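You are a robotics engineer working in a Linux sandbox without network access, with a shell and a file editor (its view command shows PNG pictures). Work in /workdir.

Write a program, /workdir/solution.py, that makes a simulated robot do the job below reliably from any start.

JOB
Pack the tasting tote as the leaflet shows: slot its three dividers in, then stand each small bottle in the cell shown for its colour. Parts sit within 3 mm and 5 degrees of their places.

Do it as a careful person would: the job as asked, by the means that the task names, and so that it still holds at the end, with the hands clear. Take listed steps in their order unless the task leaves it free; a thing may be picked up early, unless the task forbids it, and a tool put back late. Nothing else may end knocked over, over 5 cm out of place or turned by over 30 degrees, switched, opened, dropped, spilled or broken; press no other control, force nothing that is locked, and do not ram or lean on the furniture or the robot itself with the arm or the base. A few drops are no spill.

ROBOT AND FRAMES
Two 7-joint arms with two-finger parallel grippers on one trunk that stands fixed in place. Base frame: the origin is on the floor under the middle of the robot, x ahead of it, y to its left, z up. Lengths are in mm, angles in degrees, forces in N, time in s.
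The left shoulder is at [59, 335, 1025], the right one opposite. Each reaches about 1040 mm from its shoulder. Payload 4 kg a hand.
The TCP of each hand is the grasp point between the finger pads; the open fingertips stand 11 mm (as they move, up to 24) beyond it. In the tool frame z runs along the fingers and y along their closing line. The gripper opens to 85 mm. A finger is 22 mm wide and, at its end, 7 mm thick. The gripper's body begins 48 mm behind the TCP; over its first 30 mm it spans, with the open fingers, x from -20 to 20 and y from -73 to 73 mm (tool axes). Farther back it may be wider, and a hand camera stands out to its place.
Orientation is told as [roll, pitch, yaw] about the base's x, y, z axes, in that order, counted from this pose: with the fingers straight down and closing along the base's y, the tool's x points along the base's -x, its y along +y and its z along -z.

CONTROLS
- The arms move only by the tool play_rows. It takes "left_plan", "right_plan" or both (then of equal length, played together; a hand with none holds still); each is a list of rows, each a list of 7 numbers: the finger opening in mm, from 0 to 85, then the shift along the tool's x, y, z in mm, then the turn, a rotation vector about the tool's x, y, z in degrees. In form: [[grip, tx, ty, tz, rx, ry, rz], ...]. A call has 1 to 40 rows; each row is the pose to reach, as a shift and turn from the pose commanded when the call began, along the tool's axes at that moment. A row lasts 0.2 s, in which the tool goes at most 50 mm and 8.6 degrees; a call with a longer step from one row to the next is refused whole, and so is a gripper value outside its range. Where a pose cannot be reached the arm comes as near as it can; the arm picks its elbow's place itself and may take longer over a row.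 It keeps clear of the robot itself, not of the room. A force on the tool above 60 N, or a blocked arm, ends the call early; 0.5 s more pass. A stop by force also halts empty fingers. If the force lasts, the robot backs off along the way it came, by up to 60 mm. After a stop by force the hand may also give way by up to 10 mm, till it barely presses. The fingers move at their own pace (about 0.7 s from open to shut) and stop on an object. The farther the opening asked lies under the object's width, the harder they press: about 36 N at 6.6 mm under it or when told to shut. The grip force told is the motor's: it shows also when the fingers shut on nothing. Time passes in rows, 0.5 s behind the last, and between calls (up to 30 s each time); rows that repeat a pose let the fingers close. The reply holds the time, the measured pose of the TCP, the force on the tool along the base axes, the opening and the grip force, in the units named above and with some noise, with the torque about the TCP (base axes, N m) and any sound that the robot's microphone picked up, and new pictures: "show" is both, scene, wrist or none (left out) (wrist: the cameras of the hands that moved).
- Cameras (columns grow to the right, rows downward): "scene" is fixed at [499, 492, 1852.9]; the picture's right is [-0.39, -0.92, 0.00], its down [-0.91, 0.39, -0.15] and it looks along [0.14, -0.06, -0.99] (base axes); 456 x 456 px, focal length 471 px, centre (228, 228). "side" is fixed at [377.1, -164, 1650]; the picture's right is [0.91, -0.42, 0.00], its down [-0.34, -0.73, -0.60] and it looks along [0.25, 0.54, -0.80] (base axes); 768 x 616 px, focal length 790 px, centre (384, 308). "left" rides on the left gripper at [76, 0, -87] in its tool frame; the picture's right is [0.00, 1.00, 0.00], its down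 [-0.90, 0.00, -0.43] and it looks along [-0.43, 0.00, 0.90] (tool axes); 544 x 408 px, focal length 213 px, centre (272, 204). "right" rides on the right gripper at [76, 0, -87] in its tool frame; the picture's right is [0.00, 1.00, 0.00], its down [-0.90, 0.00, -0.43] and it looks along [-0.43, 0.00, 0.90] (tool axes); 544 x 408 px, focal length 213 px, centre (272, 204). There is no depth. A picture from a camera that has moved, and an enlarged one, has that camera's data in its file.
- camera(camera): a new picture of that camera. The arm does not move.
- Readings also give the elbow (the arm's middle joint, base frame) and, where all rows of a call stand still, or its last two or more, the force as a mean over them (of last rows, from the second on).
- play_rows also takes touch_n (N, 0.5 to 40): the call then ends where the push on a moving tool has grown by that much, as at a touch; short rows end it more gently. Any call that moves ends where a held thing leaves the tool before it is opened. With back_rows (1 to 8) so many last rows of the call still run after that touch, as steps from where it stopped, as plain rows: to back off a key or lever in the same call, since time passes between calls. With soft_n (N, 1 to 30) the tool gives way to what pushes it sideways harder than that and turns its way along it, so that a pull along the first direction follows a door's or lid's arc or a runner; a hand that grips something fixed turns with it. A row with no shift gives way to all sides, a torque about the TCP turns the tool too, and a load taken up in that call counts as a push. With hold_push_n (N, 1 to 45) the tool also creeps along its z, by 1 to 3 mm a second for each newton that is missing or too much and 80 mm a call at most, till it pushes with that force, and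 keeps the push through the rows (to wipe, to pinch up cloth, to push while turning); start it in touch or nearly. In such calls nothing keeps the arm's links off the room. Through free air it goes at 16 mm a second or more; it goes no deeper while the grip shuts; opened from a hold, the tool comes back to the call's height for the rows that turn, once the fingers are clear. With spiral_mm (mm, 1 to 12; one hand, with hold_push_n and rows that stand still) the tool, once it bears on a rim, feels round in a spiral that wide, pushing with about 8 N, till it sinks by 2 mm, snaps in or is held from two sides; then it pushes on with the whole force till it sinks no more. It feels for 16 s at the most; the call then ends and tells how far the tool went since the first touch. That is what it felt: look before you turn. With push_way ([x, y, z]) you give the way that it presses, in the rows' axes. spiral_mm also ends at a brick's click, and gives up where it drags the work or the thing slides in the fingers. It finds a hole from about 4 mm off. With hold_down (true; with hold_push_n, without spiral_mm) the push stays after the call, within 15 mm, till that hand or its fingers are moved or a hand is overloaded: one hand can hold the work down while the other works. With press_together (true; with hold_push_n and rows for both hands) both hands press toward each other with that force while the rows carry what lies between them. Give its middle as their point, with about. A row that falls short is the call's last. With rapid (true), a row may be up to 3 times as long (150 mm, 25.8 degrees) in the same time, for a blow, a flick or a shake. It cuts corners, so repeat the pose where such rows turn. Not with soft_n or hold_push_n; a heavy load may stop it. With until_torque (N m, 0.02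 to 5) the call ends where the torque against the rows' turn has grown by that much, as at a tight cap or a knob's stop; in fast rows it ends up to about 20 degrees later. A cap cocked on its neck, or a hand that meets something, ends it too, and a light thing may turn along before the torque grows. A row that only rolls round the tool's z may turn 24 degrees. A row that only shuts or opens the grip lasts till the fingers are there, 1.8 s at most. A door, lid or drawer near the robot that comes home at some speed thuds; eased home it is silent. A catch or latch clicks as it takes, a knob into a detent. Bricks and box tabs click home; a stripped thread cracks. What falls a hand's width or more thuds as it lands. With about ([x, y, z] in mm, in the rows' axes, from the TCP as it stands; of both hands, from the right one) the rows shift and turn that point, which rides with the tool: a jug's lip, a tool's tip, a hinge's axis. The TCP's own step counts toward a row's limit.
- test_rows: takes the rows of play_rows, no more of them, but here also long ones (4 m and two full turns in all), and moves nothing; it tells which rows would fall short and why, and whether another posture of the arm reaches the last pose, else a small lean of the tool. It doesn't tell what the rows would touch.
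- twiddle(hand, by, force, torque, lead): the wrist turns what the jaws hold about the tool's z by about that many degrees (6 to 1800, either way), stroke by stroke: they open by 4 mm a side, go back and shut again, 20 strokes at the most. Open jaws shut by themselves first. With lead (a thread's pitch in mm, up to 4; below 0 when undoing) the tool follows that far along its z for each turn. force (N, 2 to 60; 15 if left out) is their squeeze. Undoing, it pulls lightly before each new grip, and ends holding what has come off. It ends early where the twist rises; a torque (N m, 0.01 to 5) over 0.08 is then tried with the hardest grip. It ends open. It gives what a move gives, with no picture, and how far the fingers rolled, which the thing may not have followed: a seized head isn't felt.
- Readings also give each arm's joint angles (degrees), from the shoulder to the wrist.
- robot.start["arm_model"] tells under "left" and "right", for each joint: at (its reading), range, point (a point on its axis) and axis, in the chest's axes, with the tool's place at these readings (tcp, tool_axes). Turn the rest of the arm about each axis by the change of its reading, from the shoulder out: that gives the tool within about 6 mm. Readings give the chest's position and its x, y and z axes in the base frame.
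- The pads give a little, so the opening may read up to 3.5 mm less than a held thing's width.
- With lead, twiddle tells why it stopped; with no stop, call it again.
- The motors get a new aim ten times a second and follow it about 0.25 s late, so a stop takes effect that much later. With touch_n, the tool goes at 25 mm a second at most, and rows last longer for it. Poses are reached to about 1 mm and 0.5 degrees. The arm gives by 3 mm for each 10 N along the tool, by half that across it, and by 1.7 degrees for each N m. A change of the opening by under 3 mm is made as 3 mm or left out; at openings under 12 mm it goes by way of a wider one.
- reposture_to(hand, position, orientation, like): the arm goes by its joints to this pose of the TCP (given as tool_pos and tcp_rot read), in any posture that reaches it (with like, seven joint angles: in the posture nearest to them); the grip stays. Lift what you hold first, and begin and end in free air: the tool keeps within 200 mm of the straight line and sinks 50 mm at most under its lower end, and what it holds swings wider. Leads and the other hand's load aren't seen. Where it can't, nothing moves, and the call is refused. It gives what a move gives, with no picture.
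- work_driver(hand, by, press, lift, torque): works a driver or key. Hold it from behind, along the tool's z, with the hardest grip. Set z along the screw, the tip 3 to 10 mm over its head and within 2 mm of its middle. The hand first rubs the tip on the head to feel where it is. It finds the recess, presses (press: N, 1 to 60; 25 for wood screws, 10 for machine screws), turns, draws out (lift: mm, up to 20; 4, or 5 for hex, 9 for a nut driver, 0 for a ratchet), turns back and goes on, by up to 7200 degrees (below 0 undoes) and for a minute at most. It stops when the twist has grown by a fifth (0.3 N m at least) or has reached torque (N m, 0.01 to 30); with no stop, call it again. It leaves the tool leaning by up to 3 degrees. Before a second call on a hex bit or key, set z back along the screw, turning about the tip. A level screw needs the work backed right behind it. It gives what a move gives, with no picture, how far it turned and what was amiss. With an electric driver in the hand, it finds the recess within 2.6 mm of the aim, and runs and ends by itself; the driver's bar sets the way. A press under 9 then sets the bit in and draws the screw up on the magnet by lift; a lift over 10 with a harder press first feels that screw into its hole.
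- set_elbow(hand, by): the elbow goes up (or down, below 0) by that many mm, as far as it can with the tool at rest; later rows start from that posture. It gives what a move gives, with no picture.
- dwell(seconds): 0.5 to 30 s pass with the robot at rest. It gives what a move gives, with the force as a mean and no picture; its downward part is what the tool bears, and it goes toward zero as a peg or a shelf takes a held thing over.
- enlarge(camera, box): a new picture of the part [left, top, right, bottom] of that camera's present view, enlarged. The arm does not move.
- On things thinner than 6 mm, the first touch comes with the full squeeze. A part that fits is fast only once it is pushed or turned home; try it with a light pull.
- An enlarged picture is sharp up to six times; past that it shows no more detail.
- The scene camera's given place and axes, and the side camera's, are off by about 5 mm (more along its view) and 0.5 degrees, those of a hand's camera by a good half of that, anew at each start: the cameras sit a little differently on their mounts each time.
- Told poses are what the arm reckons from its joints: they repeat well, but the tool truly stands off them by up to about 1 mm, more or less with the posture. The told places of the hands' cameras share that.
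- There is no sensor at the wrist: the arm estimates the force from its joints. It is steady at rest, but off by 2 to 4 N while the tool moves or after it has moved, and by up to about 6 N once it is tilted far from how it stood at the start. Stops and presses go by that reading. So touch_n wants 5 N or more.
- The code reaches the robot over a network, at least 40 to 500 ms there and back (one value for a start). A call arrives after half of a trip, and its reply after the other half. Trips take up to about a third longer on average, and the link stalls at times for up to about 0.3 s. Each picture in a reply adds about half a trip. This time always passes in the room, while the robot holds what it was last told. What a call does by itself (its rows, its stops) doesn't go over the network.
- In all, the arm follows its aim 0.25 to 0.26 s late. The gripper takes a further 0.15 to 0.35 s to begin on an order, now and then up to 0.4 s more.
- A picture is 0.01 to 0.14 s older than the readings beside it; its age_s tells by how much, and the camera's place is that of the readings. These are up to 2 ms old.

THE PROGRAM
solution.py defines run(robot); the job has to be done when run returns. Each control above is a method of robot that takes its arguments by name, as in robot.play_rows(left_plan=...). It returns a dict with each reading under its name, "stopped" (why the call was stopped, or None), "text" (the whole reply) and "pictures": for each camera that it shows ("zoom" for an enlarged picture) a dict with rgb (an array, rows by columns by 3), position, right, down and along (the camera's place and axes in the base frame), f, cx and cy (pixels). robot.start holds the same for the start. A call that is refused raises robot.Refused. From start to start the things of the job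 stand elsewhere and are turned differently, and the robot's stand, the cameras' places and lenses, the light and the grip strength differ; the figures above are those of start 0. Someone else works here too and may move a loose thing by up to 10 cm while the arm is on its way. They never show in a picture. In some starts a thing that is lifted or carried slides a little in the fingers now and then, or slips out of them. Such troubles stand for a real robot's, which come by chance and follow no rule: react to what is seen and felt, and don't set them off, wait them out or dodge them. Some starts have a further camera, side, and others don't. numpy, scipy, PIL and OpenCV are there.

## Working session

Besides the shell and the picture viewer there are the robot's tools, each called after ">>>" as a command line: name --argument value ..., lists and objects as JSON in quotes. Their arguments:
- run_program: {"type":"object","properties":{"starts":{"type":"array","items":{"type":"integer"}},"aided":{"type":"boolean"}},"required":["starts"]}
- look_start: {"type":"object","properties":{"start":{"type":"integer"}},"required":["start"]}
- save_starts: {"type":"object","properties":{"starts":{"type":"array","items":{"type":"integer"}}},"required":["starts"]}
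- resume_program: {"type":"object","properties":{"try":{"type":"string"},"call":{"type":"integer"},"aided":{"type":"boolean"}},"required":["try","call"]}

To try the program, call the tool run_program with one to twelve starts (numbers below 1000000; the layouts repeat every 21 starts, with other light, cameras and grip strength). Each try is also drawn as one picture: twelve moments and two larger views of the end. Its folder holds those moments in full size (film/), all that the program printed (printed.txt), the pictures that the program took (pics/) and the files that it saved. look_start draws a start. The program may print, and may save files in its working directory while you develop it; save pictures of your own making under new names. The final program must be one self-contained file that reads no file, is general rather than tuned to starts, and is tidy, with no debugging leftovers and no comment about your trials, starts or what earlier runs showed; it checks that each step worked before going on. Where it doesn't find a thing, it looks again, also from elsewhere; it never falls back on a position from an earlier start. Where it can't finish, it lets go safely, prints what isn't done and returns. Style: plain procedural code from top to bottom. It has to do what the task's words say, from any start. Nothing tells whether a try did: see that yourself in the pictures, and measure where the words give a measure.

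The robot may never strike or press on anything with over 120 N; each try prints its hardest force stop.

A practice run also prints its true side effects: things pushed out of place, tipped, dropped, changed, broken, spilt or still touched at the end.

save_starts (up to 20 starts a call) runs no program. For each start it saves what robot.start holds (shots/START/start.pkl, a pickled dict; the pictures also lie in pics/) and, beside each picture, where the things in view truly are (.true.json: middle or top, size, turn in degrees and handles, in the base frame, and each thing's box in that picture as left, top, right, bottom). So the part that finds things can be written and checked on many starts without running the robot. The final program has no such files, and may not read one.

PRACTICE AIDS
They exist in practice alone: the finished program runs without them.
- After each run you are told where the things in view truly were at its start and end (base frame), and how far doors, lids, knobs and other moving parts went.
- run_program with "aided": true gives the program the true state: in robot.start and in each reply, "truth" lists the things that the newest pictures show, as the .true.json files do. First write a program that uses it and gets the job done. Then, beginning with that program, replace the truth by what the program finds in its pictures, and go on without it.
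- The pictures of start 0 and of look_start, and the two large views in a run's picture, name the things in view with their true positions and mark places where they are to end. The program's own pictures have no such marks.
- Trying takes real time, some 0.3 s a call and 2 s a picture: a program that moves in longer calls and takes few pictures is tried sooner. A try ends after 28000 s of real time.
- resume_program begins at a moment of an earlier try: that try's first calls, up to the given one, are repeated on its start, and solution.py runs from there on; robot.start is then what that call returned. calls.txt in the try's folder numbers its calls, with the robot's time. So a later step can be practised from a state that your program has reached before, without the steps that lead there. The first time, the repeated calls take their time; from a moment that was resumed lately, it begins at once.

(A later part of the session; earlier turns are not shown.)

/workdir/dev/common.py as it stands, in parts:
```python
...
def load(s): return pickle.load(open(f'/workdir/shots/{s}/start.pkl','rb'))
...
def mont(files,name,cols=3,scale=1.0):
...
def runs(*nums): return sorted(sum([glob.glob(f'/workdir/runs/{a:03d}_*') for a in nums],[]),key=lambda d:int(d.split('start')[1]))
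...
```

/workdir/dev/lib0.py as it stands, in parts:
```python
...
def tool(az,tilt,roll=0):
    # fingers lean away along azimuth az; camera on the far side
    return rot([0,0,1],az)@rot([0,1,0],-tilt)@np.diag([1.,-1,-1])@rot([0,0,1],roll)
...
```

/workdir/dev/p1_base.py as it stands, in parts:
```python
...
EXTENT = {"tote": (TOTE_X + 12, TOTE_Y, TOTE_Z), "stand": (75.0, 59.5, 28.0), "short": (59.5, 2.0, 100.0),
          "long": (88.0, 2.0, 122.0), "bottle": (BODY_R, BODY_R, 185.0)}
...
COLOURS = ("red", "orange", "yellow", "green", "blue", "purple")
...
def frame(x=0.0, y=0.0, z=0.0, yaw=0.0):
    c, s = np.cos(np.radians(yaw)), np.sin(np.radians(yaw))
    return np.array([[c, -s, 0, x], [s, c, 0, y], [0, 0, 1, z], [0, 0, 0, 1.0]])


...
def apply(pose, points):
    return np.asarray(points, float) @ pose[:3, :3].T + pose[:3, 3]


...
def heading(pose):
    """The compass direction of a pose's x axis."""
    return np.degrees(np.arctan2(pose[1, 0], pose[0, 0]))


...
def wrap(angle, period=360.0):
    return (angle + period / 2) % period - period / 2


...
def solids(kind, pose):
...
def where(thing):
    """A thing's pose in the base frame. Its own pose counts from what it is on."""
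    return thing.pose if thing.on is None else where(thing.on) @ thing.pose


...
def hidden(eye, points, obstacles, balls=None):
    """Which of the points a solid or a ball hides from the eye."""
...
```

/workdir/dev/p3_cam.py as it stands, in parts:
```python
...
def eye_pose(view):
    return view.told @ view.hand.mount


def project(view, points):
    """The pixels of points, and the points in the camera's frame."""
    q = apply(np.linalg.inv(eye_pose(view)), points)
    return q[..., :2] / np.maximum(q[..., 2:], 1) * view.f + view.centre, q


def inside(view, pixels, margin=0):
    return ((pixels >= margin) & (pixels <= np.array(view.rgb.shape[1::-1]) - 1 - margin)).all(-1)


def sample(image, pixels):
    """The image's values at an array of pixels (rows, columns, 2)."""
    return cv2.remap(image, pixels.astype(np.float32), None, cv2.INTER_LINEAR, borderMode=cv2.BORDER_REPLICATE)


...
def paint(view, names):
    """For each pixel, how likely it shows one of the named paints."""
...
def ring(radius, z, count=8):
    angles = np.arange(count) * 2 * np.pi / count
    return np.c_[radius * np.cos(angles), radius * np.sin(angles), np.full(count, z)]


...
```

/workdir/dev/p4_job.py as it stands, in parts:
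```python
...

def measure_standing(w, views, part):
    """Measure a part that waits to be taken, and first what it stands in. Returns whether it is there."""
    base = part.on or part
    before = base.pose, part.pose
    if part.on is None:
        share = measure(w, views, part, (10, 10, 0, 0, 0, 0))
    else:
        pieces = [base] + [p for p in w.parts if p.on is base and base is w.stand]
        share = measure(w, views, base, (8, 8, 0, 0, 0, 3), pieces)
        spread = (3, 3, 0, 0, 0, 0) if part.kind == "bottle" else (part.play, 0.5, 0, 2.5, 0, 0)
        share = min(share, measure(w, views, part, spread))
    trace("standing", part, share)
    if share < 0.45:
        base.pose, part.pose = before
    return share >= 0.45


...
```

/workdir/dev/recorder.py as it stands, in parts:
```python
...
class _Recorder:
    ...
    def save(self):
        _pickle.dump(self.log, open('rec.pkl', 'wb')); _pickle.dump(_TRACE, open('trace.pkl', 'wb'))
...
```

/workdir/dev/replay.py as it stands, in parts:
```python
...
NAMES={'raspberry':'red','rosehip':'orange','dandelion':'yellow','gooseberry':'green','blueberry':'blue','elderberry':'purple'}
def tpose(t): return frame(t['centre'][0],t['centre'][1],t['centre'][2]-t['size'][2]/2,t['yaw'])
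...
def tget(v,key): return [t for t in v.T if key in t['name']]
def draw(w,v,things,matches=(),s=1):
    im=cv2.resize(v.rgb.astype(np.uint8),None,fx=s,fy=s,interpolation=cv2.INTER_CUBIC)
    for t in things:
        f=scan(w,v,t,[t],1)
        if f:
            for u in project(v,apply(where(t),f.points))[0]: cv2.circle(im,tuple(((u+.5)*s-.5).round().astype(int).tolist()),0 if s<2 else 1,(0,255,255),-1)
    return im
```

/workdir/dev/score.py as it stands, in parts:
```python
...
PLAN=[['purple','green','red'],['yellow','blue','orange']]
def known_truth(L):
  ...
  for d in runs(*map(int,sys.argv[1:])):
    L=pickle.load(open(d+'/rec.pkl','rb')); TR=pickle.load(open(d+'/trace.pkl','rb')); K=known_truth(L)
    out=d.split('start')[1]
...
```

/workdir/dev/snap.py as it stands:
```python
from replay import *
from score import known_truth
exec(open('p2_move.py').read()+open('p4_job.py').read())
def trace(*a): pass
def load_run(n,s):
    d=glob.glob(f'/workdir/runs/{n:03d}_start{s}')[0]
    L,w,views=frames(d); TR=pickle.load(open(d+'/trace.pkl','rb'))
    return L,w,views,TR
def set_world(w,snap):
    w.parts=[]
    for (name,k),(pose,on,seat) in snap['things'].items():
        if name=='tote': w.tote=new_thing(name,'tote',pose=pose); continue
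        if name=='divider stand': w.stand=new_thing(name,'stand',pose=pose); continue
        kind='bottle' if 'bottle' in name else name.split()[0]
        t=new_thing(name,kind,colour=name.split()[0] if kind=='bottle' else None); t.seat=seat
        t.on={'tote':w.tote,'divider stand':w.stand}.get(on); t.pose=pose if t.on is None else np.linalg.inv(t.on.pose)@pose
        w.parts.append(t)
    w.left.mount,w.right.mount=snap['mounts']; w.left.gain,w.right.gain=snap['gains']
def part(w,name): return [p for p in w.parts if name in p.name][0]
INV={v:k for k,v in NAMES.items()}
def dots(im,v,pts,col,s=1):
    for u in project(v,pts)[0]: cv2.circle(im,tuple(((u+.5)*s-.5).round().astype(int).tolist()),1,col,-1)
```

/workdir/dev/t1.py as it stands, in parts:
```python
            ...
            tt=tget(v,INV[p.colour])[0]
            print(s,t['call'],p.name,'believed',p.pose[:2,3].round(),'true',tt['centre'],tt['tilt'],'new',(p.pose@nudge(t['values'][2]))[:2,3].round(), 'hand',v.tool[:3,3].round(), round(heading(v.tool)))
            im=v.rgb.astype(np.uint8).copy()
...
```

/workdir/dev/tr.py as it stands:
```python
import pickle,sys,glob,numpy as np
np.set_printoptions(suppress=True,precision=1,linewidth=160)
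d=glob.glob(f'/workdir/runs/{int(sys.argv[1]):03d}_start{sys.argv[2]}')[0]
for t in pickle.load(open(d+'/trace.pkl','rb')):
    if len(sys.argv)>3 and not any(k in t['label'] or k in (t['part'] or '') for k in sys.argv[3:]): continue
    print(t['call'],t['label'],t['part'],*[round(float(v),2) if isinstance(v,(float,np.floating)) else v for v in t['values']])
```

View /workdir/dev/m.png

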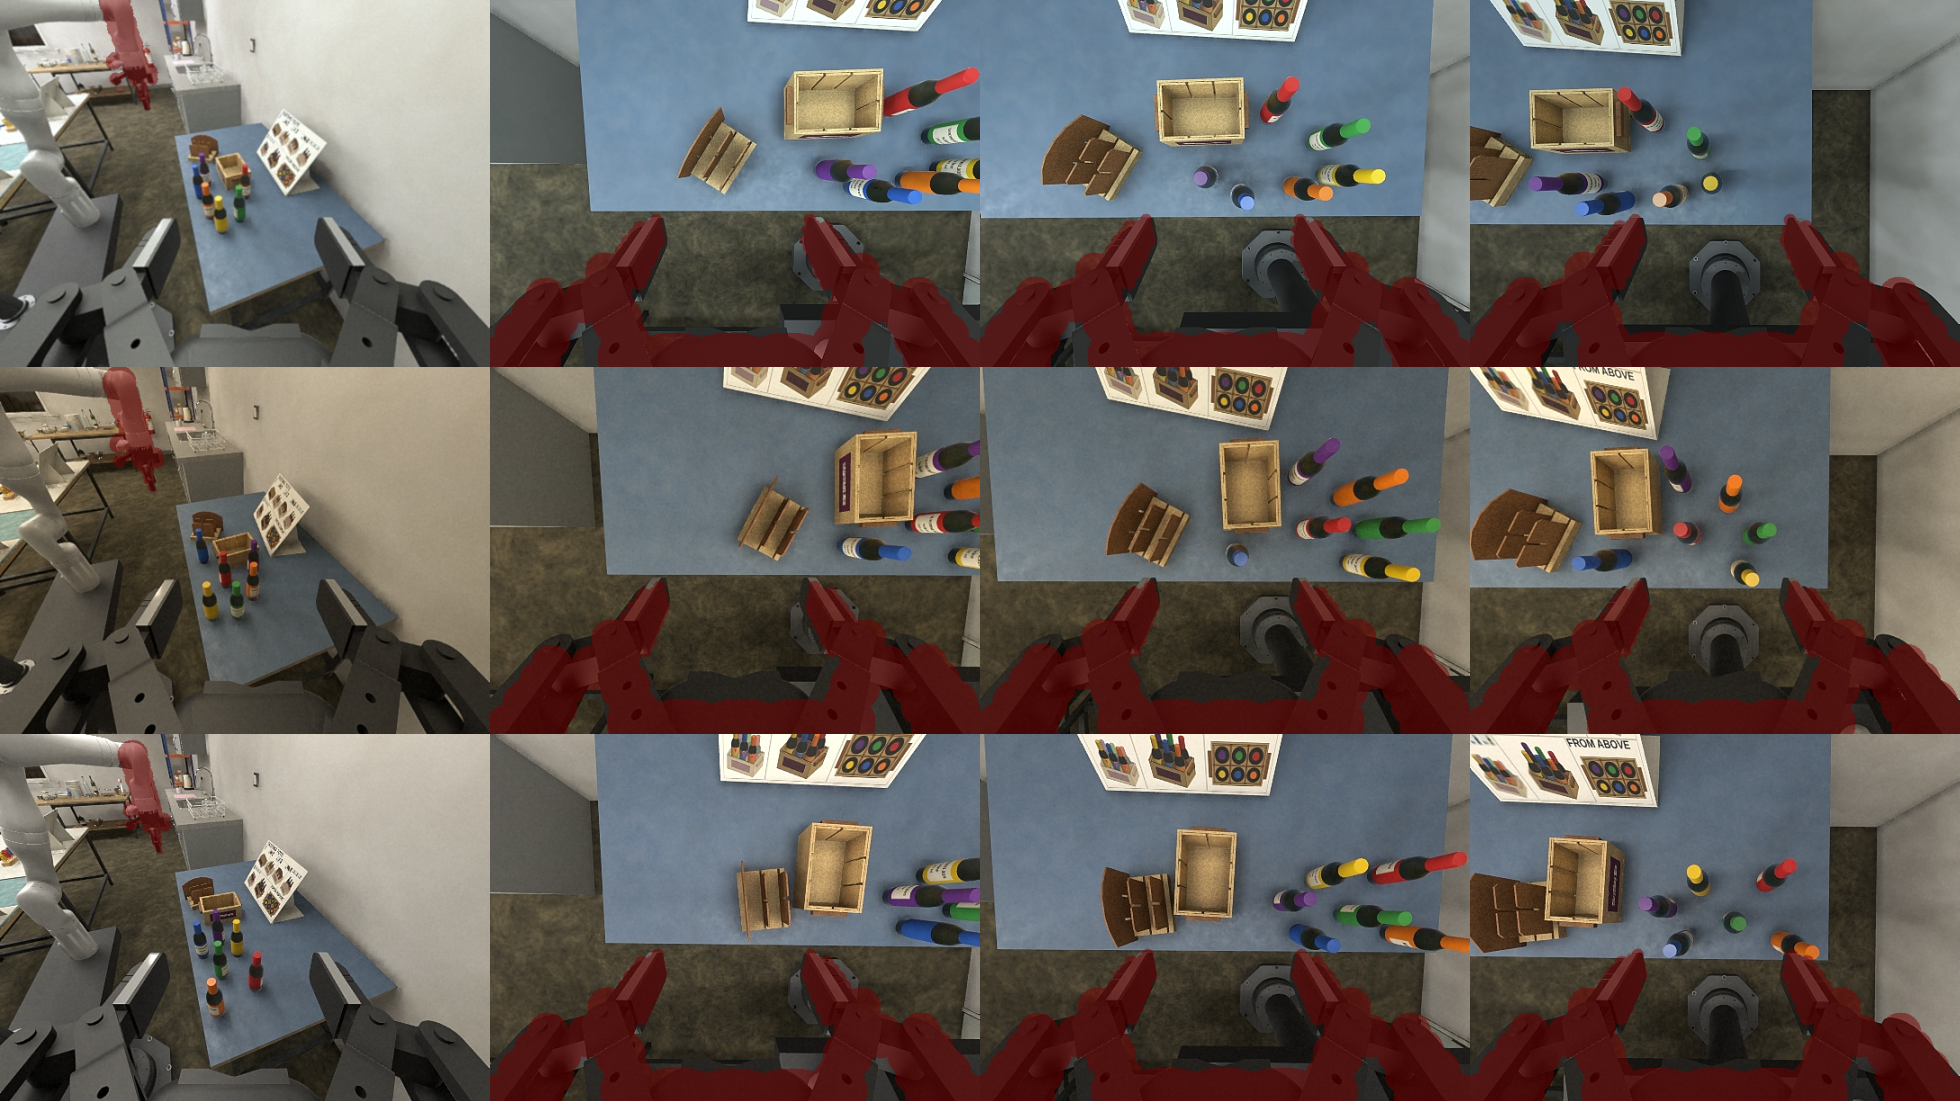

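```bash
cd /workdir/dev; cat > t3.py <<'EOF'
from snap import *
# cap-top colours (balanced) over all views of run 12
rows=[]
for d in runs(12):
    s=int(d.split('start')[1])
    L,w,views,TR=load_run(12,s)
    if not TR: continue
    set_world(w,TR[0]['world'])
    for v in views:
        if v.i<4: continue
        for n,c in NAMES.items():
            for t in tget(v,n):
                if t['tilt']>3 or abs(t['centre'][2]-832)>10: continue
                P=tpose(t); others=[sol for o in v.T if 'bottle' in o['name'] and o is not t for sol in solids('bottle',tpose(o))]
                for z,r,kind in ((185,5,0),(165,0,1)):
                    pts=apply(P,ring(r,z,4)); px,q=project(v,pts); eye=eye_pose(v)[:3,3]
                    if not inside(v,px,4).all() or hidden(eye,pts,others,v.fingers).any() or px[:,1].max()>310 and v.full: continue
                    if kind==1 and np.hypot(*(eye-P[:3,3])[:2])<0.8*(eye[2]-905): continue
                    col=np.median(sample(v.rgb,px[None])[0],0)*v.hand.gain
                    rows.append((s,v.hand.name=='left',COLOURS.index(c),kind,*col,sample(paint(v,[c]),px[None]).mean(),v.i))
R=np.array(rows); np.save('caps.npy',R)
for h in (1,0):
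  for k in (0,1):
    for c in range(6):
        r=R[(R[:,1]==h)&(R[:,2]==c)&(R[:,3]==k)]; bad=r[r[:,7]<.5]
        print('left' if h else 'right',k,COLOURS[c],len(r),len(bad),np.median(r[:,4:7],0).round(), np.median(bad[:,4:7],0).round() if len(bad) else '', sorted(set(bad[:,0].astype(int).tolist())))
EOF
python t3.py
```

```text
left 0 red 84 0 [163.  53.  48.]  []
left 0 orange 58 9 [207. 125.  50.] [171. 141.  92.] [42, 47, 51, 53]
left 0 yellow 57 1 [198. 162.  39.] [218. 216. 151.] [46]
left 0 green 90 0 [ 69. 123.  65.]  []
left 0 blue 46 4 [ 65. 100. 166.] [136. 152. 191.] [43, 44, 49, 56]
left 0 purple 116 0 [ 93.  57. 106.]  []
left 1 red 13 0 [154.  35.  31.]  []
left 1 orange 29 1 [171.  85.  22.] [44. 36. 30.] [43]
left 1 yellow 18 0 [179. 150.  22.]  []
left 1 green 14 0 [ 51. 114.  48.]  []
left 1 blue 14 0 [ 39.  70. 129.]  []
left 1 purple 30 0 [67. 36. 77.]  []
right 0 red 108 0 [152.  48.  42.]  []
right 0 orange 98 0 [190. 104.  40.]  []
right 0 yellow 51 0 [184. 155.  37.]  []
right 0 green 107 0 [ 58. 117.  56.]  []
right 0 blue 129 0 [ 61.  89. 147.]  []
right 0 purple 137 0 [ 84.  51. 100.]  []
right 1 red 99 1 [89. 25. 21.] [89. 69. 58.] [51]
right 1 orange 98 0 [112.  57.  18.]  []
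right 1 yellow 48 0 [107.  85.  16.]  []
right 1 green 106 0 [32. 68. 30.]  []
right 1 blue 142 0 [27. 43. 75.]  []
right 1 purple 146 1 [49. 28. 57.] [31. 21. 36.] [46]
```

```bash
cd /workdir/dev; cat > t4.py <<'EOF'
from snap import *
ims=[]
for s in (42,43,44,46,47,49,50,51,53,54,56):
    L,w,views,TR=load_run(12,s)
    for t in TR:
        if t['label']=='standing' and 0.15<t['values'][0]<0.53:
            set_world(w,t['world']); v=[v for v in views if v.i<=t['call']][-1]; p=part(w,t['part'])
            tt=tget(v,INV[p.colour] if p.colour else p.name)[0]
            print(s,t['call'],p.name,round(t['values'][0],2),'believed',where(p)[:2,3].round(1),'true',tt['centre'],tt['tilt'],'hand',v.tool[:3,3].round(), round(heading(v.tool)),v.full)
            im=draw(w,v,[p],s=3 if v.full else 1)
            if v.full:
                c=project(v,apply(where(p),(0,0,90)))[0]*3; x0,y0=np.clip(c-(272,204),0,(1088,816)).astype(int); im=im[y0:y0+408,x0:x0+544].copy()
            cv2.putText(im,f'{s} {t["call"]} {p.name} {t["values"][0]:.2f}',(5,20),0,.6,(255,255,0),1); ims.append(im)
mont(ims,'m.png',3)
EOF
python t4.py
```

```text
43 22 short divider 0.45 believed [624.4 643. ] true [602.0, 683.0, 798.0] 2 hand [626. 644. 882.] 30 False
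44 156 blue bottle 0.5 believed [525.6 409.3] true [526.0, 410.0, 832.0] 0 hand [521. 411. 955.] -21 False
46 116 red bottle 0.47 believed [535.7  64.3] true [539.0, 64.0, 832.0] 0 hand [ 536.   63. 1005.] -45 True
47 153 blue bottle 0.34 believed [983.7 196.7] true [577.0, 87.0, 832.0] 0 hand [ 981.  197. 1004.] -8 True
51 95 red bottle 0.51 believed [551.8 403.3] true [552.0, 402.0, 832.0] 0 hand [ 548.  401. 1005.] -23 True
51 152 orange bottle 0.3 believed [991.8 188.4] true [528.0, 312.0, 765.0] 90 hand [ 992.  191. 1005.] -9 True
54 58 long divider 0.37 believed [630.5 669.8] true [631.0, 670.0, 809.0] 3 hand [ 631.  673. 1005.] -18 True
56 160 blue bottle 0.39 believed [767.6 433.1] true [505.0, 196.0, 832.0] 0 hand [ 771.  442. 1005.] 39 True
```

View /workdir/dev/m.png

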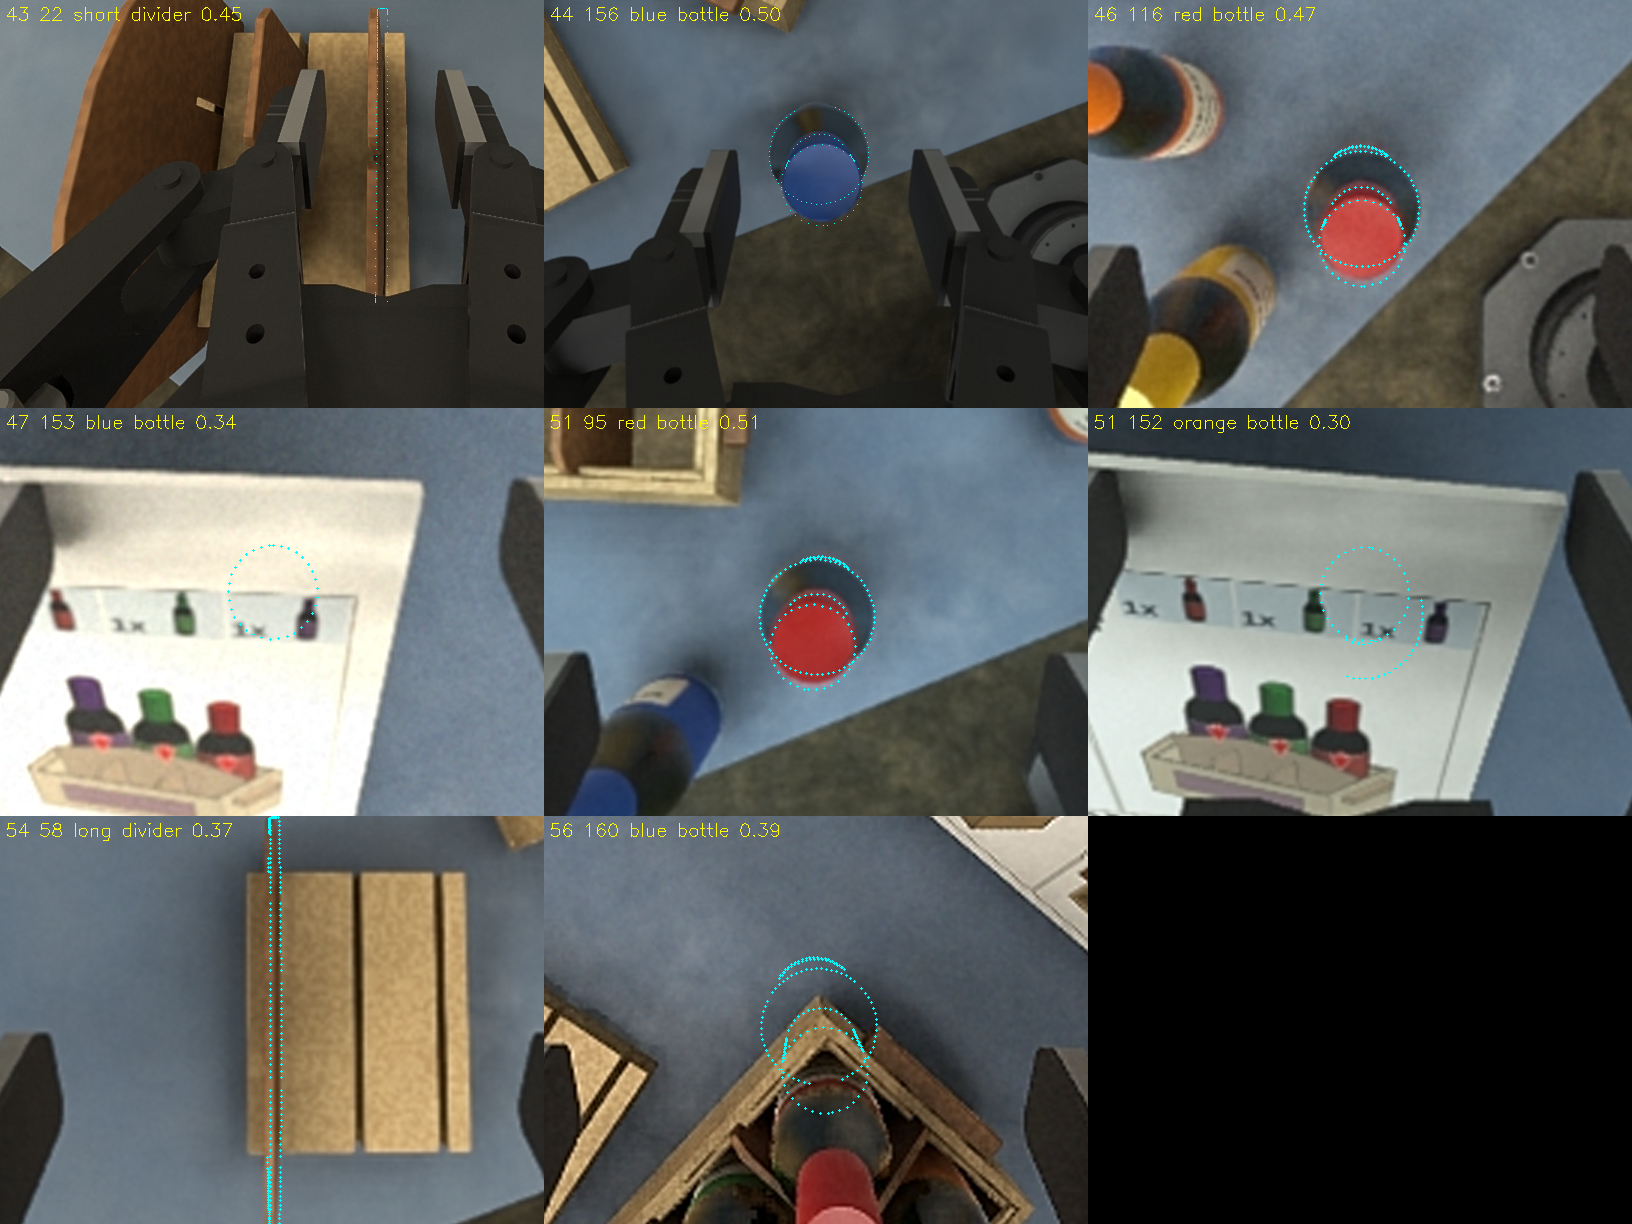

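```bash
cd /workdir/dev; python tr.py 12 51 long; python tr.py 12 43 short; python tr.py 12 53 green; cat > t5.py <<'EOF'
from snap import *
for s,name in ((51,'long divider'),(43,'short divider'),(53,'gooseberry')):
    L,w,views,TR=load_run(12,s); K=known_truth(L)
    for t in TR:
        if t['label'] in('held','inserted','standing') and t['part'].split()[0] in (name.split()[0],NAMES.get(name)):
            sn=t['world']['things']; T=K[t['call']]
            tote=[x for x in T if x['name']=='tasting tote' or 'tote' in x['name'] and 'leaf' not in x['name']][0]
            bp=[v[0] for k,v in sn.items() if k[0]==t['part'] and (v[1]=='grip' or t['label']=='standing')][0]
            h=EXTENT['bottle' if 'berry' in name else name.split()[0]][2]/2
            c=apply(bp,(0,0,h)); tt=min([x for x in T if name in x['name']],key=lambda x:np.linalg.norm(c-x['centre']))
            print(s,t['call'],t['label'],'part err',(c-tt['centre']).round(1),'yaw',round(wrap(heading(bp)-tt['yaw'],180),1),'tilt',tt['tilt'],'| tote err',(sn[('tote',0)][0][:2,3]-tote['centre'][:2]).round(1),round(wrap(heading(sn[('tote',0)][0])-tote['yaw'],180),1), tote['yaw'], L[t['call']]['r'].get('left_contact_force'))
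EOF
python t5.py
```

```text
58 standing long divider 0.81
60 standing long divider 0.83
67 tote long divider 0.96
67 held long divider 0.75 [ 2.   1.  -1.1  0.7  0.2 -0. ]
69 inserted long divider 74.09 stopped in row 10 (left hand): the force on the tool changed by as much as was asked; the commanded pose now lies on the row's line, as far along as the tool got
73 tote long divider 0.95
73 held long divider 0.78 [-0.6  0.1  0.7  0.2 -1.8  0. ]
75 inserted long divider 78.45 stopped in row 9 (left hand): the force on the tool changed by as much as was asked; the commanded pose now lies on the row's line, as far along as the tool got
79 tote long divider 0.95
79 held long divider 0.77 [ 0.3 -0.  -0.9  0.1 -0.   0. ]
81 inserted long divider 78.08 stopped in row 9 (left hand): the force on the tool changed by as much as was asked; the commanded pose now lies on the row's line, as far along as the tool got
85 tote long divider 0.94
85 held long divider 0.8 [ 0.1  0.   0.6 -0.2  0.3  0. ]
87 inserted long divider -1.03 None
93 tote long divider 0.95
93 seated long divider 0.98 [-0.4 -1.1 -1.6 -0.4 -0.   0. ]
20 standing short divider 0.7
22 standing short divider 0.45
29 tote short divider 0.99
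29 held short divider 0.65 [ 0.9  0.2 -0.2 -0.  -0.   0. ]
31 inserted short divider 76.4 stopped in row 5 (left hand): the force on the tool changed by as much as was asked; the commanded pose now lies on the row's line, as far along as the tool got
35 tote short divider 0.99
35 held short divider 0.62 [-0.5  0.   0.  -0.3 -1.3  0. ]
37 inserted short divider 0.1 None
43 tote short divider 0.98
43 seated short divider 0.89 [-0.6  0.7 -2.3  0.2  0.  -0. ]
45 standing short divider 0.81
47 standing short divider 0.88
54 tote short divider 0.99
54 held short divider 0.77 [ 0.2  0.2 -0.6  0.4  0.   0. ]
56 inserted short divider -0.53 None
62 tote short divider 1.0
62 seated short divider 0.91 [-0.3  2.1 -2.   1.  -0.  -0. ]
96 standing green bottle 0.75
98 standing green bottle 0.77
105 tote green bottle 0.92
105 held green bottle 0.56 [ 2.1 -0.8  5.9 -0.1  3.3  0. ]
107 inserted green bottle 33.01 stopped in row 22 (left hand): the force on the tool changed by as much as was asked; the commanded pose now lies on the row's line, as far along as the tool got
111 tote green bottle 0.94
111 held green bottle 0.54 [ 1.8  0.7 -0.9  0.   0.8  0. ]
113 inserted green bottle 31.94 stopped in row 23 (left hand): the force on the tool changed by as much as was asked; the commanded pose now lies on the row's line, as far along as the tool got
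117 tote green bottle 0.94
117 held green bottle 0.55 [ 0.3  0.7 -1.3  0.5  0.1  0. ]
119 inserted green bottle 30.49 stopped in row 23 (left hand): the force on the tool changed by as much as was asked; the commanded pose now lies on the row's line, as far along as the tool got
123 tote green bottle 0.93
123 held green bottle 0.6 [ 1.   0.7 -1.   0.4  0.6  0. ]
125 inserted green bottle 29.72 stopped in row 24 (left hand): the force on the tool changed by as much as was asked; the commanded pose now lies on the row's line, as far along as the tool got
129 tote green bottle 0.94
129 held green bottle 0.57 [-0.1  0.6 -1.2  0.5 -0.   0. ]
131 inserted green bottle 28.42 stopped in row 24 (left hand): the force on the tool changed by as much as was asked; the commanded pose now lies on the row's line, as far along as the tool got
135 tote green bottle 0.93
135 held green bottle 0.55 [0.4 0.7 0.4 0.  0.1 0. ]
137 inserted green bottle 28.77 stopped in row 23 (left hand): the force on the tool changed by as much as was asked; the commanded pose now lies on the row's line, as far along as the tool got
51 58 standing part err [ 0.3  1.3 -0. ] yaw 0.1 tilt 3 | tote err [ 0.9 -0.1] -0.7 66.0 None
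51 60 standing part err [-0.7  0.6 -0. ] yaw 0.3 tilt 3 | tote err [ 0.9 -0.1] -0.7 66.0 None
51 67 held part err [ 0.2  1.8 -1.5] yaw 0.4 tilt 0 | tote err [0.5 0.4] -0.7 66.0 None
51 69 inserted part err [-0.8  0.1 -1. ] yaw 0.2 tilt 2 | tote err [-1.5  0.4] -0.7 66.0 [1.2, -0.4, -0.9]
51 73 held part err [ 0.7  2.1 -1.6] yaw 0.3 tilt 2 | tote err [-0.2  0.9] -0.7 66.0 None
51 75 inserted part err [-1.   0.9 -0.6] yaw 0.3 tilt 1 | tote err [-0.2  0.9] -0.7 66.0 [2.7, 0.4, -0.2]
51 79 held part err [ 0.6  2.4 -1.8] yaw -0.3 tilt 1 | tote err [-0.3  0.8] -0.7 66.0 None
51 81 inserted part err [-0.4  1.8 -2. ] yaw 0.2 tilt 1 | tote err [-0.3  0.8] -0.7 66.0 [1.5, 0.4, -0.1]
51 85 held part err [ 1.   2.6 -1.7] yaw -0.5 tilt 1 | tote err [0.1 0.9] -0.7 66.0 None
51 87 inserted part err [-0.3  2.3 -1.1] yaw -0.4 tilt 0 | tote err [0.1 0.9] -0.7 66.0 [1.1, 0.4, 3.5]
43 20 standing part err [ 1.1 -0.4 -0. ] yaw -0.1 tilt 2 | tote err [ 0.3 -0.2] -0.0 166.0 None
43 22 standing part err [-0.5 -1.3 -0. ] yaw -0.5 tilt 2 | tote err [ 0.3 -0.2] -0.0 166.0 None
43 29 held part err [ 0.   1.  -0.7] yaw -0.1 tilt 0 | tote err [ 0.6 -0.1] -0.1 166.0 None
43 31 inserted part err [-0.7  0.1  0.3] yaw -0.2 tilt 1 | tote err [ 0.6 -0.1] -0.1 166.0 [-2.1, -3.3, 2.1]
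43 35 held part err [0.2 0.4 0. ] yaw 0.3 tilt 2 | tote err [0.8 0.2] 0.0 166.0 None
43 37 inserted part err [-0.4  0.2  0. ] yaw 0.1 tilt 0 | tote err [-0.2  0.2] 0.0 166.0 [-1.6, -2.5, 6.3]
43 45 standing part err [-0.8 -0.1 -0.1] yaw -0.0 tilt 0 | tote err [-0.5 -0.2] -0.0 166.0 None
43 47 standing part err [-0.8 -0.1 -0.1] yaw -0.0 tilt 0 | tote err [-0.5 -0.2] -0.0 166.0 None
43 54 held part err [ 0.7  1.6 -0.5] yaw -0.1 tilt 0 | tote err [-0.1 -0.1] -0.0 166.0 None
43 56 inserted part err [ 0.1  1.  -0.6] yaw 0.1 tilt 0 | tote err [-0.1 -0.1] -0.0 166.0 [0.6, -1.6, 5.7]
53 96 standing part err [-0.6 -0.1  0.5] yaw 38.0 tilt 0 | tote err [ 0.6 -0.4] 0.5 -83.0 None
53 98 standing part err [-0.3 -0.5  0.5] yaw 38.0 tilt 0 | tote err [ 0.6 -0.4] 0.5 -83.0 None
53 105 held part err [ 2.5 -1.2 33.1] yaw -15.7 tilt 3 | tote err [ 1.  -0.4] 0.5 -83.0 None
53 107 inserted part err [ 1.2 -1.3 32.6] yaw -15.7 tilt 1 | tote err [ 1.  -0.4] 0.5 -83.0 [-0.8, 0.7, -2.0]
53 111 held part err [ 1.4 -0.9 32.3] yaw -15.8 tilt 1 | tote err [ 1.1 -0.1] 0.5 -83.0 None
53 113 inserted part err [ 2.3 -0.2 31.5] yaw -15.8 tilt 1 | tote err [ 1.1 -0.1] 0.5 -83.0 [-0.7, 1.0, -1.7]
53 117 held part err [ 1.8  0.7 30.7] yaw -15.8 tilt 1 | tote err [ 1.4 -0.4] 0.4 -83.0 None
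53 119 inserted part err [ 2.5  1.1 30.1] yaw -15.8 tilt 0 | tote err [ 1.4 -0.4] 0.4 -83.0 [-0.6, 0.5, -1.6]
53 123 held part err [ 2.3  2.8 29. ] yaw -15.9 tilt 1 | tote err [ 1.2 -0.1] 0.5 -83.0 None
53 125 inserted part err [ 2.3  2.6 29.3] yaw -15.9 tilt 1 | tote err [ 1.2 -0.1] 0.5 -83.0 [0.0, 1.4, -2.1]
53 129 held part err [ 1.7  4.1 27.8] yaw -15.9 tilt 1 | tote err [ 0.9 -0.3] 0.4 -83.0 None
53 131 inserted part err [ 3.3  4.  28. ] yaw -15.9 tilt 0 | tote err [ 0.9 -0.3] 0.4 -83.0 [0.3, 2.5, -2.6]
53 135 held part err [ 2.9  4.6 29. ] yaw -15.4 tilt 1 | tote err [ 1.  -0.3] 0.4 -83.0 None
53 137 inserted part err [ 2.4  4.  28.3] yaw -15.9 tilt 0 | tote err [ 1.  -0.3] 0.4 -83.0 [-0.2, 2.3, -2.4]
```

```bash
cd /workdir/dev; cat > t6.py <<'EOF'
from snap import *
L,w,views,TR=load_run(12,53); K=known_truth(L)
for i in range(98,105):
    r=L[i]['r']; t=[x for x in r.get('truth',[]) if 'goose' in x['name']]
    print(i,L[i]['tag'][:40],r.get('left_tool_pos'),r.get('left_grip_width'),r.get('left_contact_force'),t and t[0]['centre'])
L,w,views,TR=load_run(12,51)
for i in range(60,88):
    r=L[i]['r']; t=[x for x in r.get('truth',[]) if 'long' in x['name']]; tt=[x for x in r.get('truth',[]) if x['name']=='tasting tote' or ('tote' in x['name'] and 'leaf' not in x['name'])]
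    print(i,L[i]['tag'][:20],r.get('left_tool_pos'),r.get('left_tcp_rot'),r.get('left_moment'),t and (t[0]['centre'],t[0]['yaw'],t[0]['tilt']),tt and (tt[0]['centre'],tt[0]['yaw']))
EOF
python t6.py; sed -n 68,72p ../runs/012_start51/calls.txt | cut -c1-150
```

```text
98 look<take<pack<run<run None None None [515.0, 161.0, 832.0]
99 move<must_move<take<pack<run [513.3, 162.1, 954.5] 50.4 [0.3, 0.6, 0.3] [515.0, 161.0, 832.0]
100 move<take<pack<run<run [513.1, 162.1, 915.2] 50.4 [-0.2, 0.6, 0.5] [515.0, 161.0, 832.0]
101 set_grip<take<pack<run<run [513.5, 162.3, 915.4] 25.2 [0.2, 0.3, 3.0] [515.0, 161.0, 833.0]
102 move<put<pack<run<run [513.5, 162.2, 944.7] 25.2 [-0.5, 0.6, -3.7] [516.0, 161.0, 835.0]
103 move<put<pack<run<run [733.9, 384.8, 1071.0] 25.2 [0.1, 0.5, -2.5] [731.0, 385.0, 961.0]
104 look<measure_tote<put<pack<run None None None [731.0, 385.0, 961.0]
60 look<take<pack<run<r None None None ([591.0, 756.0, 809.0], 23.0, 3) ([714.0, 484.0, 784.0], 66.0)
61 move<must_move<take< [589.7, 759.5, 904.2] [0.0, 10.0, -156.8] [0.02, 0.35, 0.05] ([591.0, 756.0, 809.0], 23.0, 3) ([714.0, 484.0, 784.0], 66.0)
62 move<take<pack<run<r [589.0, 759.9, 864.0] [0.0, 10.0, -156.8] [-0.06, 0.37, 0.02] ([591.0, 756.0, 809.0], 23.0, 3) ([714.0, 484.0, 784.0], 66.0)
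63 set_grip<take<pack<r [589.0, 759.9, 864.4] [0.1, 10.0, -156.8] [0.3, 0.16, 0.06] ([589.0, 760.0, 809.0], 23.0, 0) ([714.0, 484.0, 784.0], 66.0)
64 move<put<pack<run<ru [588.9, 759.1, 893.9] [0.0, 10.0, -156.8] [0.15, 0.34, -0.05] ([589.0, 759.0, 839.0], 23.0, 0) ([714.0, 484.0, 784.0], 66.0)
65 move<put<pack<run<ru [715.2, 483.7, 989.1] [0.1, 10.1, -159.7] [0.05, 0.25, 0.08] ([716.0, 484.0, 934.0], 20.0, 0) ([714.0, 484.0, 784.0], 66.0)
66 look<look<measure_to None None None ([716.0, 484.0, 934.0], 20.0, 0) ([714.0, 484.0, 784.0], 66.0)
67 look<measure_tote<pu None None None ([716.0, 484.0, 934.0], 20.0, 0) ([714.0, 484.0, 784.0], 66.0)
68 move<put<pack<run<ru [714.9, 482.1, 972.9] [0.7, 10.1, -114.9] [0.0, 0.4, 0.06] ([715.0, 483.0, 918.0], 65.0, 1) ([714.0, 484.0, 784.0], 66.0)
69 move<put<pack<run<ru [714.4, 481.9, 939.6] [0.7, 10.3, -114.8] [0.29, 0.2, 0.01] ([715.0, 484.0, 884.0], 65.0, 2) ([716.0, 484.0, 784.0], 66.0)
70 move<put<pack<run<ru [715.0, 482.4, 973.1] [0.7, 10.3, -114.8] [-0.01, 0.38, -0.04] ([716.0, 484.0, 918.0], 65.0, 2) ([716.0, 484.0, 784.0], 66.0)
71 move<put<pack<run<ru [713.3, 482.8, 990.2] [0.8, 10.3, -159.7] [0.13, 0.42, 0.06] ([715.0, 483.0, 935.0], 20.0, 2) ([716.0, 484.0, 784.0], 66.0)
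72 look<look<measure_to None None None ([715.0, 483.0, 936.0], 20.0, 2) ([716.0, 484.0, 784.0], 66.0)
73 look<measure_tote<pu None None None ([715.0, 483.0, 936.0], 20.0, 2) ([716.0, 484.0, 784.0], 66.0)
74 move<put<pack<run<ru [716.1, 483.4, 973.2] [0.9, 8.6, -114.8] [0.23, 0.13, 0.12] ([716.0, 484.0, 918.0], 65.0, 1) ([716.0, 484.0, 784.0], 66.0)
75 move<put<pack<run<ru [716.6, 483.1, 943.3] [0.8, 8.6, -114.7] [0.09, 0.43, 0.0] ([717.0, 484.0, 888.0], 65.0, 1) ([716.0, 484.0, 784.0], 66.0)
76 move<put<pack<run<ru [716.3, 483.3, 972.3] [0.9, 8.6, -114.6] [0.07, 0.29, -0.01] ([717.0, 484.0, 917.0], 65.0, 1) ([716.0, 484.0, 784.0], 66.0)
77 move<put<pack<run<ru [714.6, 484.1, 990.0] [1.3, 8.2, -159.2] [0.16, 0.19, -0.04] ([715.0, 483.0, 935.0], 21.0, 1) ([716.0, 484.0, 784.0], 66.0)
78 look<look<measure_to None None None ([715.0, 483.0, 935.0], 21.0, 1) ([716.0, 484.0, 784.0], 66.0)
79 look<measure_tote<pu None None None ([715.0, 483.0, 935.0], 21.0, 1) ([716.0, 484.0, 784.0], 66.0)
80 move<put<pack<run<ru [715.7, 483.0, 973.9] [1.2, 8.3, -114.7] [0.2, 0.26, 0.08] ([716.0, 483.0, 919.0], 65.0, 1) ([716.0, 484.0, 784.0], 66.0)
81 move<put<pack<run<ru [716.8, 482.9, 943.8] [1.2, 8.4, -114.7] [0.13, 0.21, -0.04] ([717.0, 483.0, 889.0], 65.0, 1) ([716.0, 484.0, 784.0], 66.0)
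82 move<put<pack<run<ru [716.2, 483.2, 973.7] [1.2, 8.3, -114.7] [0.07, 0.09, -0.08] ([717.0, 483.0, 918.0], 65.0, 1) ([716.0, 484.0, 784.0], 66.0)
83 move<put<pack<run<ru [714.2, 483.2, 990.5] [1.0, 8.3, -159.4] [0.22, 0.23, -0.09] ([714.0, 482.0, 936.0], 20.0, 1) ([716.0, 484.0, 784.0], 66.0)
84 look<look<measure_to None None None ([714.0, 482.0, 936.0], 21.0, 1) ([716.0, 484.0, 784.0], 66.0)
85 look<measure_tote<pu None None None ([714.0, 482.0, 936.0], 21.0, 1) ([716.0, 484.0, 784.0], 66.0)
86 move<put<pack<run<ru [716.2, 482.8, 973.6] [1.0, 8.6, -114.8] [0.11, 0.17, -0.08] ([717.0, 483.0, 919.0], 65.0, 1) ([716.0, 484.0, 784.0], 66.0)
87 move<put<pack<run<ru [716.2, 483.2, 864.1] [0.7, 8.7, -114.4] [0.08, 0.69, -0.03] ([716.0, 483.0, 809.0], 66.0, 0) ([716.0, 484.0, 784.0], 66.0)
68 120.8 s play_rows
69 123.4 s play_rows
70 125.1 s play_rows
71 127.7 s play_rows
72 127.8 s camera
```

```bash
cd /workdir/dev; cat > t7.py <<'EOF'
from snap import *
from score import PLAN
out=[]
for d in runs(*map(int,sys.argv[1:])):
    L=pickle.load(open(d+'/rec.pkl','rb')); TR=pickle.load(open(d+'/trace.pkl','rb')); K=known_truth(L)
    for k,t in enumerate(TR):
        if t['label']=='seated' and 'bottle' in t['part']:
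            ins=[x for x in TR[:k] if x['label']=='inserted'][-1]; held=[x for x in TR[:k] if x['label']=='held'][-1]
            T=K[t['call']]; col=t['part'].split()[0]
            P=tpose([x for x in T if x['name']=='tasting tote' or ('tote' in x['name'] and 'leaf' not in x['name'])][0])@frame(y=.5)
            tb=[x for x in T if INV[col] in x['name']][0]; r=int(col in PLAN[1])
            e=np.array(tb['centre'])-apply(P,((PLAN[r].index(col)-1)*57,28.5-57*r,100.3))
            Ti=K[ins['call']]; ei=np.array([x for x in Ti if INV[col] in x['name']][0]['centre'])-tb['centre']
            rr=L[ins['call']]['r']; yaw=rr['left_tcp_rot'][2]+180
            Rh=frame(yaw=-yaw)[:2,:2]
            est=t['world']['things'][('tote',0)][0][:2,:2]@t['values'][1][:2]
            out.append([*(Rh@e[:2]),*(Rh@est),*(Rh@ei[:2]),*held['values'][1][[0,1,2,3,4]],rr['left_tcp_rot'][1]])
            if len(sys.argv)==2: print(d[-2:],col[:3],np.round(out[-1],1))
out=np.array(out); print(out.mean(0).round(2)); print(out.std(0).round(2)); print((out[:,:2]-out[:,2:4]).std(0))
EOF
python t7.py 12
```

```text
42 pur [-0.3 -2.  -0.8 -1.2  0.2  1.  -0.1 -0.6 -0.3  0.5 -0.1 24.9]
42 red [ 1.  -0.   1.1 -0.3 -1.  -0.  -0.3  0.1 -0.   0.   0.3 25.7]
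42 gre [ 1.1  0.9  1.2  0.9 -0.1 -1.   0.2 -0.1 -0.1 -0.3  0.5 25.7]
42 yel [ 0.6 -2.1  0.1 -2.   0.2  1.  -0.8 -0.  -0.4  0.4 -1.7 23.2]
43 pur [-0.5 -2.  -0.3 -0.9  0.1  1.  -0.8 -0.3 -0.2  0.5 -0.1 24.5]
43 gre [-1.2 -1.8 -0.7 -1.6  1.  -0.1  0.   0.2 -0.6  0.5 -0.6 24.4]
43 red [-0.  -2.7  0.4 -2.3  0.1  1.  -0.4  0.7 -0.9  0.3  0.6 26.2]
43 yel [ 0.1 -0.4 -0.2 -0.4  0.   0.  -0.6  0.7  0.1  0.3 -0.5 34.6]
44 pur [ 0.5 -2.2  0.3 -1.9 -0.   1.  -0.6  0.  -0.3  0.5 -0.2 25.3]
44 gre [ 0.5 -0.6  0.6 -0.4  0.   0.  -0.7  0.6 -0.1  0.4  0.1 25.5]
44 red [-0.3  0.1 -0.1 -0.3  1.  -0.1 -0.9 -0.5  0.7  0.5 -0.  24.9]
44 yel [-0.2 -0.3 -0.3 -0.2  0.   0.  -0.3  0.2 -0.2  0.  -0.1 29.9]
44 blu [ 0.9 -1.1  1.  -0.9 -0.9  0.3  1.4 -0.1 -0.   0.4  0.2 25.7]
44 ora [-0.6  0.2 -0.6  0.   0.   0.  -0.4 -0.6  0.5  0.4  0.  25.2]
46 pur [-1.4 -3.3 -1.3 -1.8  0.1  1.  -0.6 -0.8 -1.4  0.4 -0.2 24.9]
46 gre [-0.1 -2.5  0.2 -1.4  0.   0.  -0.4 -0.7 -1.4  0.5  0.1 25.2]
46 red [ 0.1 -2.6  0.3 -1.7  0.   0.  -0.8 -0.3 -1.1  0.3 -0.4 24.5]
47 pur [ 0.5 -2.   0.6 -1.9  0.   0.  -1.2  0.1 -0.4  0.4 -0.  25.4]
47 gre [ 0.3 -0.7  0.3 -0.2  0.   0.  -1.3  0.  -0.2  0.5  0.1 25. ]
47 red [-0.6 -1.4 -0.2 -0.6  1.   1.  -2.2 -0.1 -0.7  0.4 -3.5 21.8]
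47 yel [-0.6 -1.1  0.4 -0.1  0.   0.  -0.   0.  -0.3  0.3  0.  25.2]
49 pur [-0.2  0.6  0.8 -0.3  0.   0.  -0.4 -0.6 -0.2  0.1  0.2 25.3]
49 gre [-0.5  1.3 -0.3  0.7 -0.1 -1.  -0.4 -0.1 -0.  -0.   0.  24.8]
49 red [ 1.   2.8  0.7  2.4 -0.  -1.  -0.5 -0.   1.  -0.4  0.  25.2]
49 yel [ 0.1 -1.1  0.7 -1.2  0.   0.  -0.7  0.5 -0.3  0.3 -0.2 24.9]
49 blu [ 0.7  1.8  0.5  1.5 -1.   0.2 -1.  -0.6  0.7  0.4  0.1 25.1]
49 ora [-1.8  1.  -1.3  0.5  0.   0.  -0.7 -0.7  0.7  0.  -0.3 24.2]
50 pur [-0.6  0.9 -0.2  0.3  0.   0.   0.4  0.7 -0.1 -0.3  0.  25.4]
50 gre [-0.4 -1.1  0.1 -1.5  0.   0.   0.3  0.7 -0.8  0.2 -0.2 25.4]
50 red [-0.6 -0.2 -0.1  0.1  0.   0.   0.5  0.7 -0.3 -0.   0.1 25.3]
50 yel [ 0.5  1.1  0.1  1.3 -1.  -0.1 -0.1  0.8 -0.3 -0.4  0.1 25.3]
51 red [ 0.7 -2.2 -0.2 -1.3  0.   0.  -0.7  0.8 -0.7  0.3 -1.8 23.2]
51 gre [ 3.2 -1.7  3.1 -1.1 -1.9  0.5 -2.1  0.8 -0.6  0.4 -7.4 17.8]
51 pur [-0.6 -1.6 -0.3 -1.9  0.   0.   0.1  0.9 -0.5 -0.1 -0.4 24.6]
53 red [ 0.3  1.   0.5  0.5  0.  -1.  -0.2 -0.6  0.8 -0.2  0.2 25.4]
56 red [-0.5 -0.9 -0.4 -0.6  0.   0.   0.3  0.7 -0.3  0.4  0.2 25.6]
56 gre [-0.5  0.1 -0.2 -0.4  0.   0.  -0.4  0.9 -0.1 -0.  -1.2 24. ]
56 pur [ 0.3 -1.   0.3 -1.3  0.1  1.  -0.2  0.9 -0.3  0.3  0.  25.1]
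56 ora [-0.5 -2.  -0.3 -1.3  0.   1.  -0.2  0.9  0.2  0.3 -0.  25.1]
[ 0.01 -0.74  0.15 -0.58 -0.06  0.15 -0.42  0.13 -0.22  0.22 -0.41 25.11]
[0.83 1.4  0.74 1.06 0.52 0.57 0.64 0.55 0.53 0.27 1.33 2.22]
[0.37977191 0.55919085]
```

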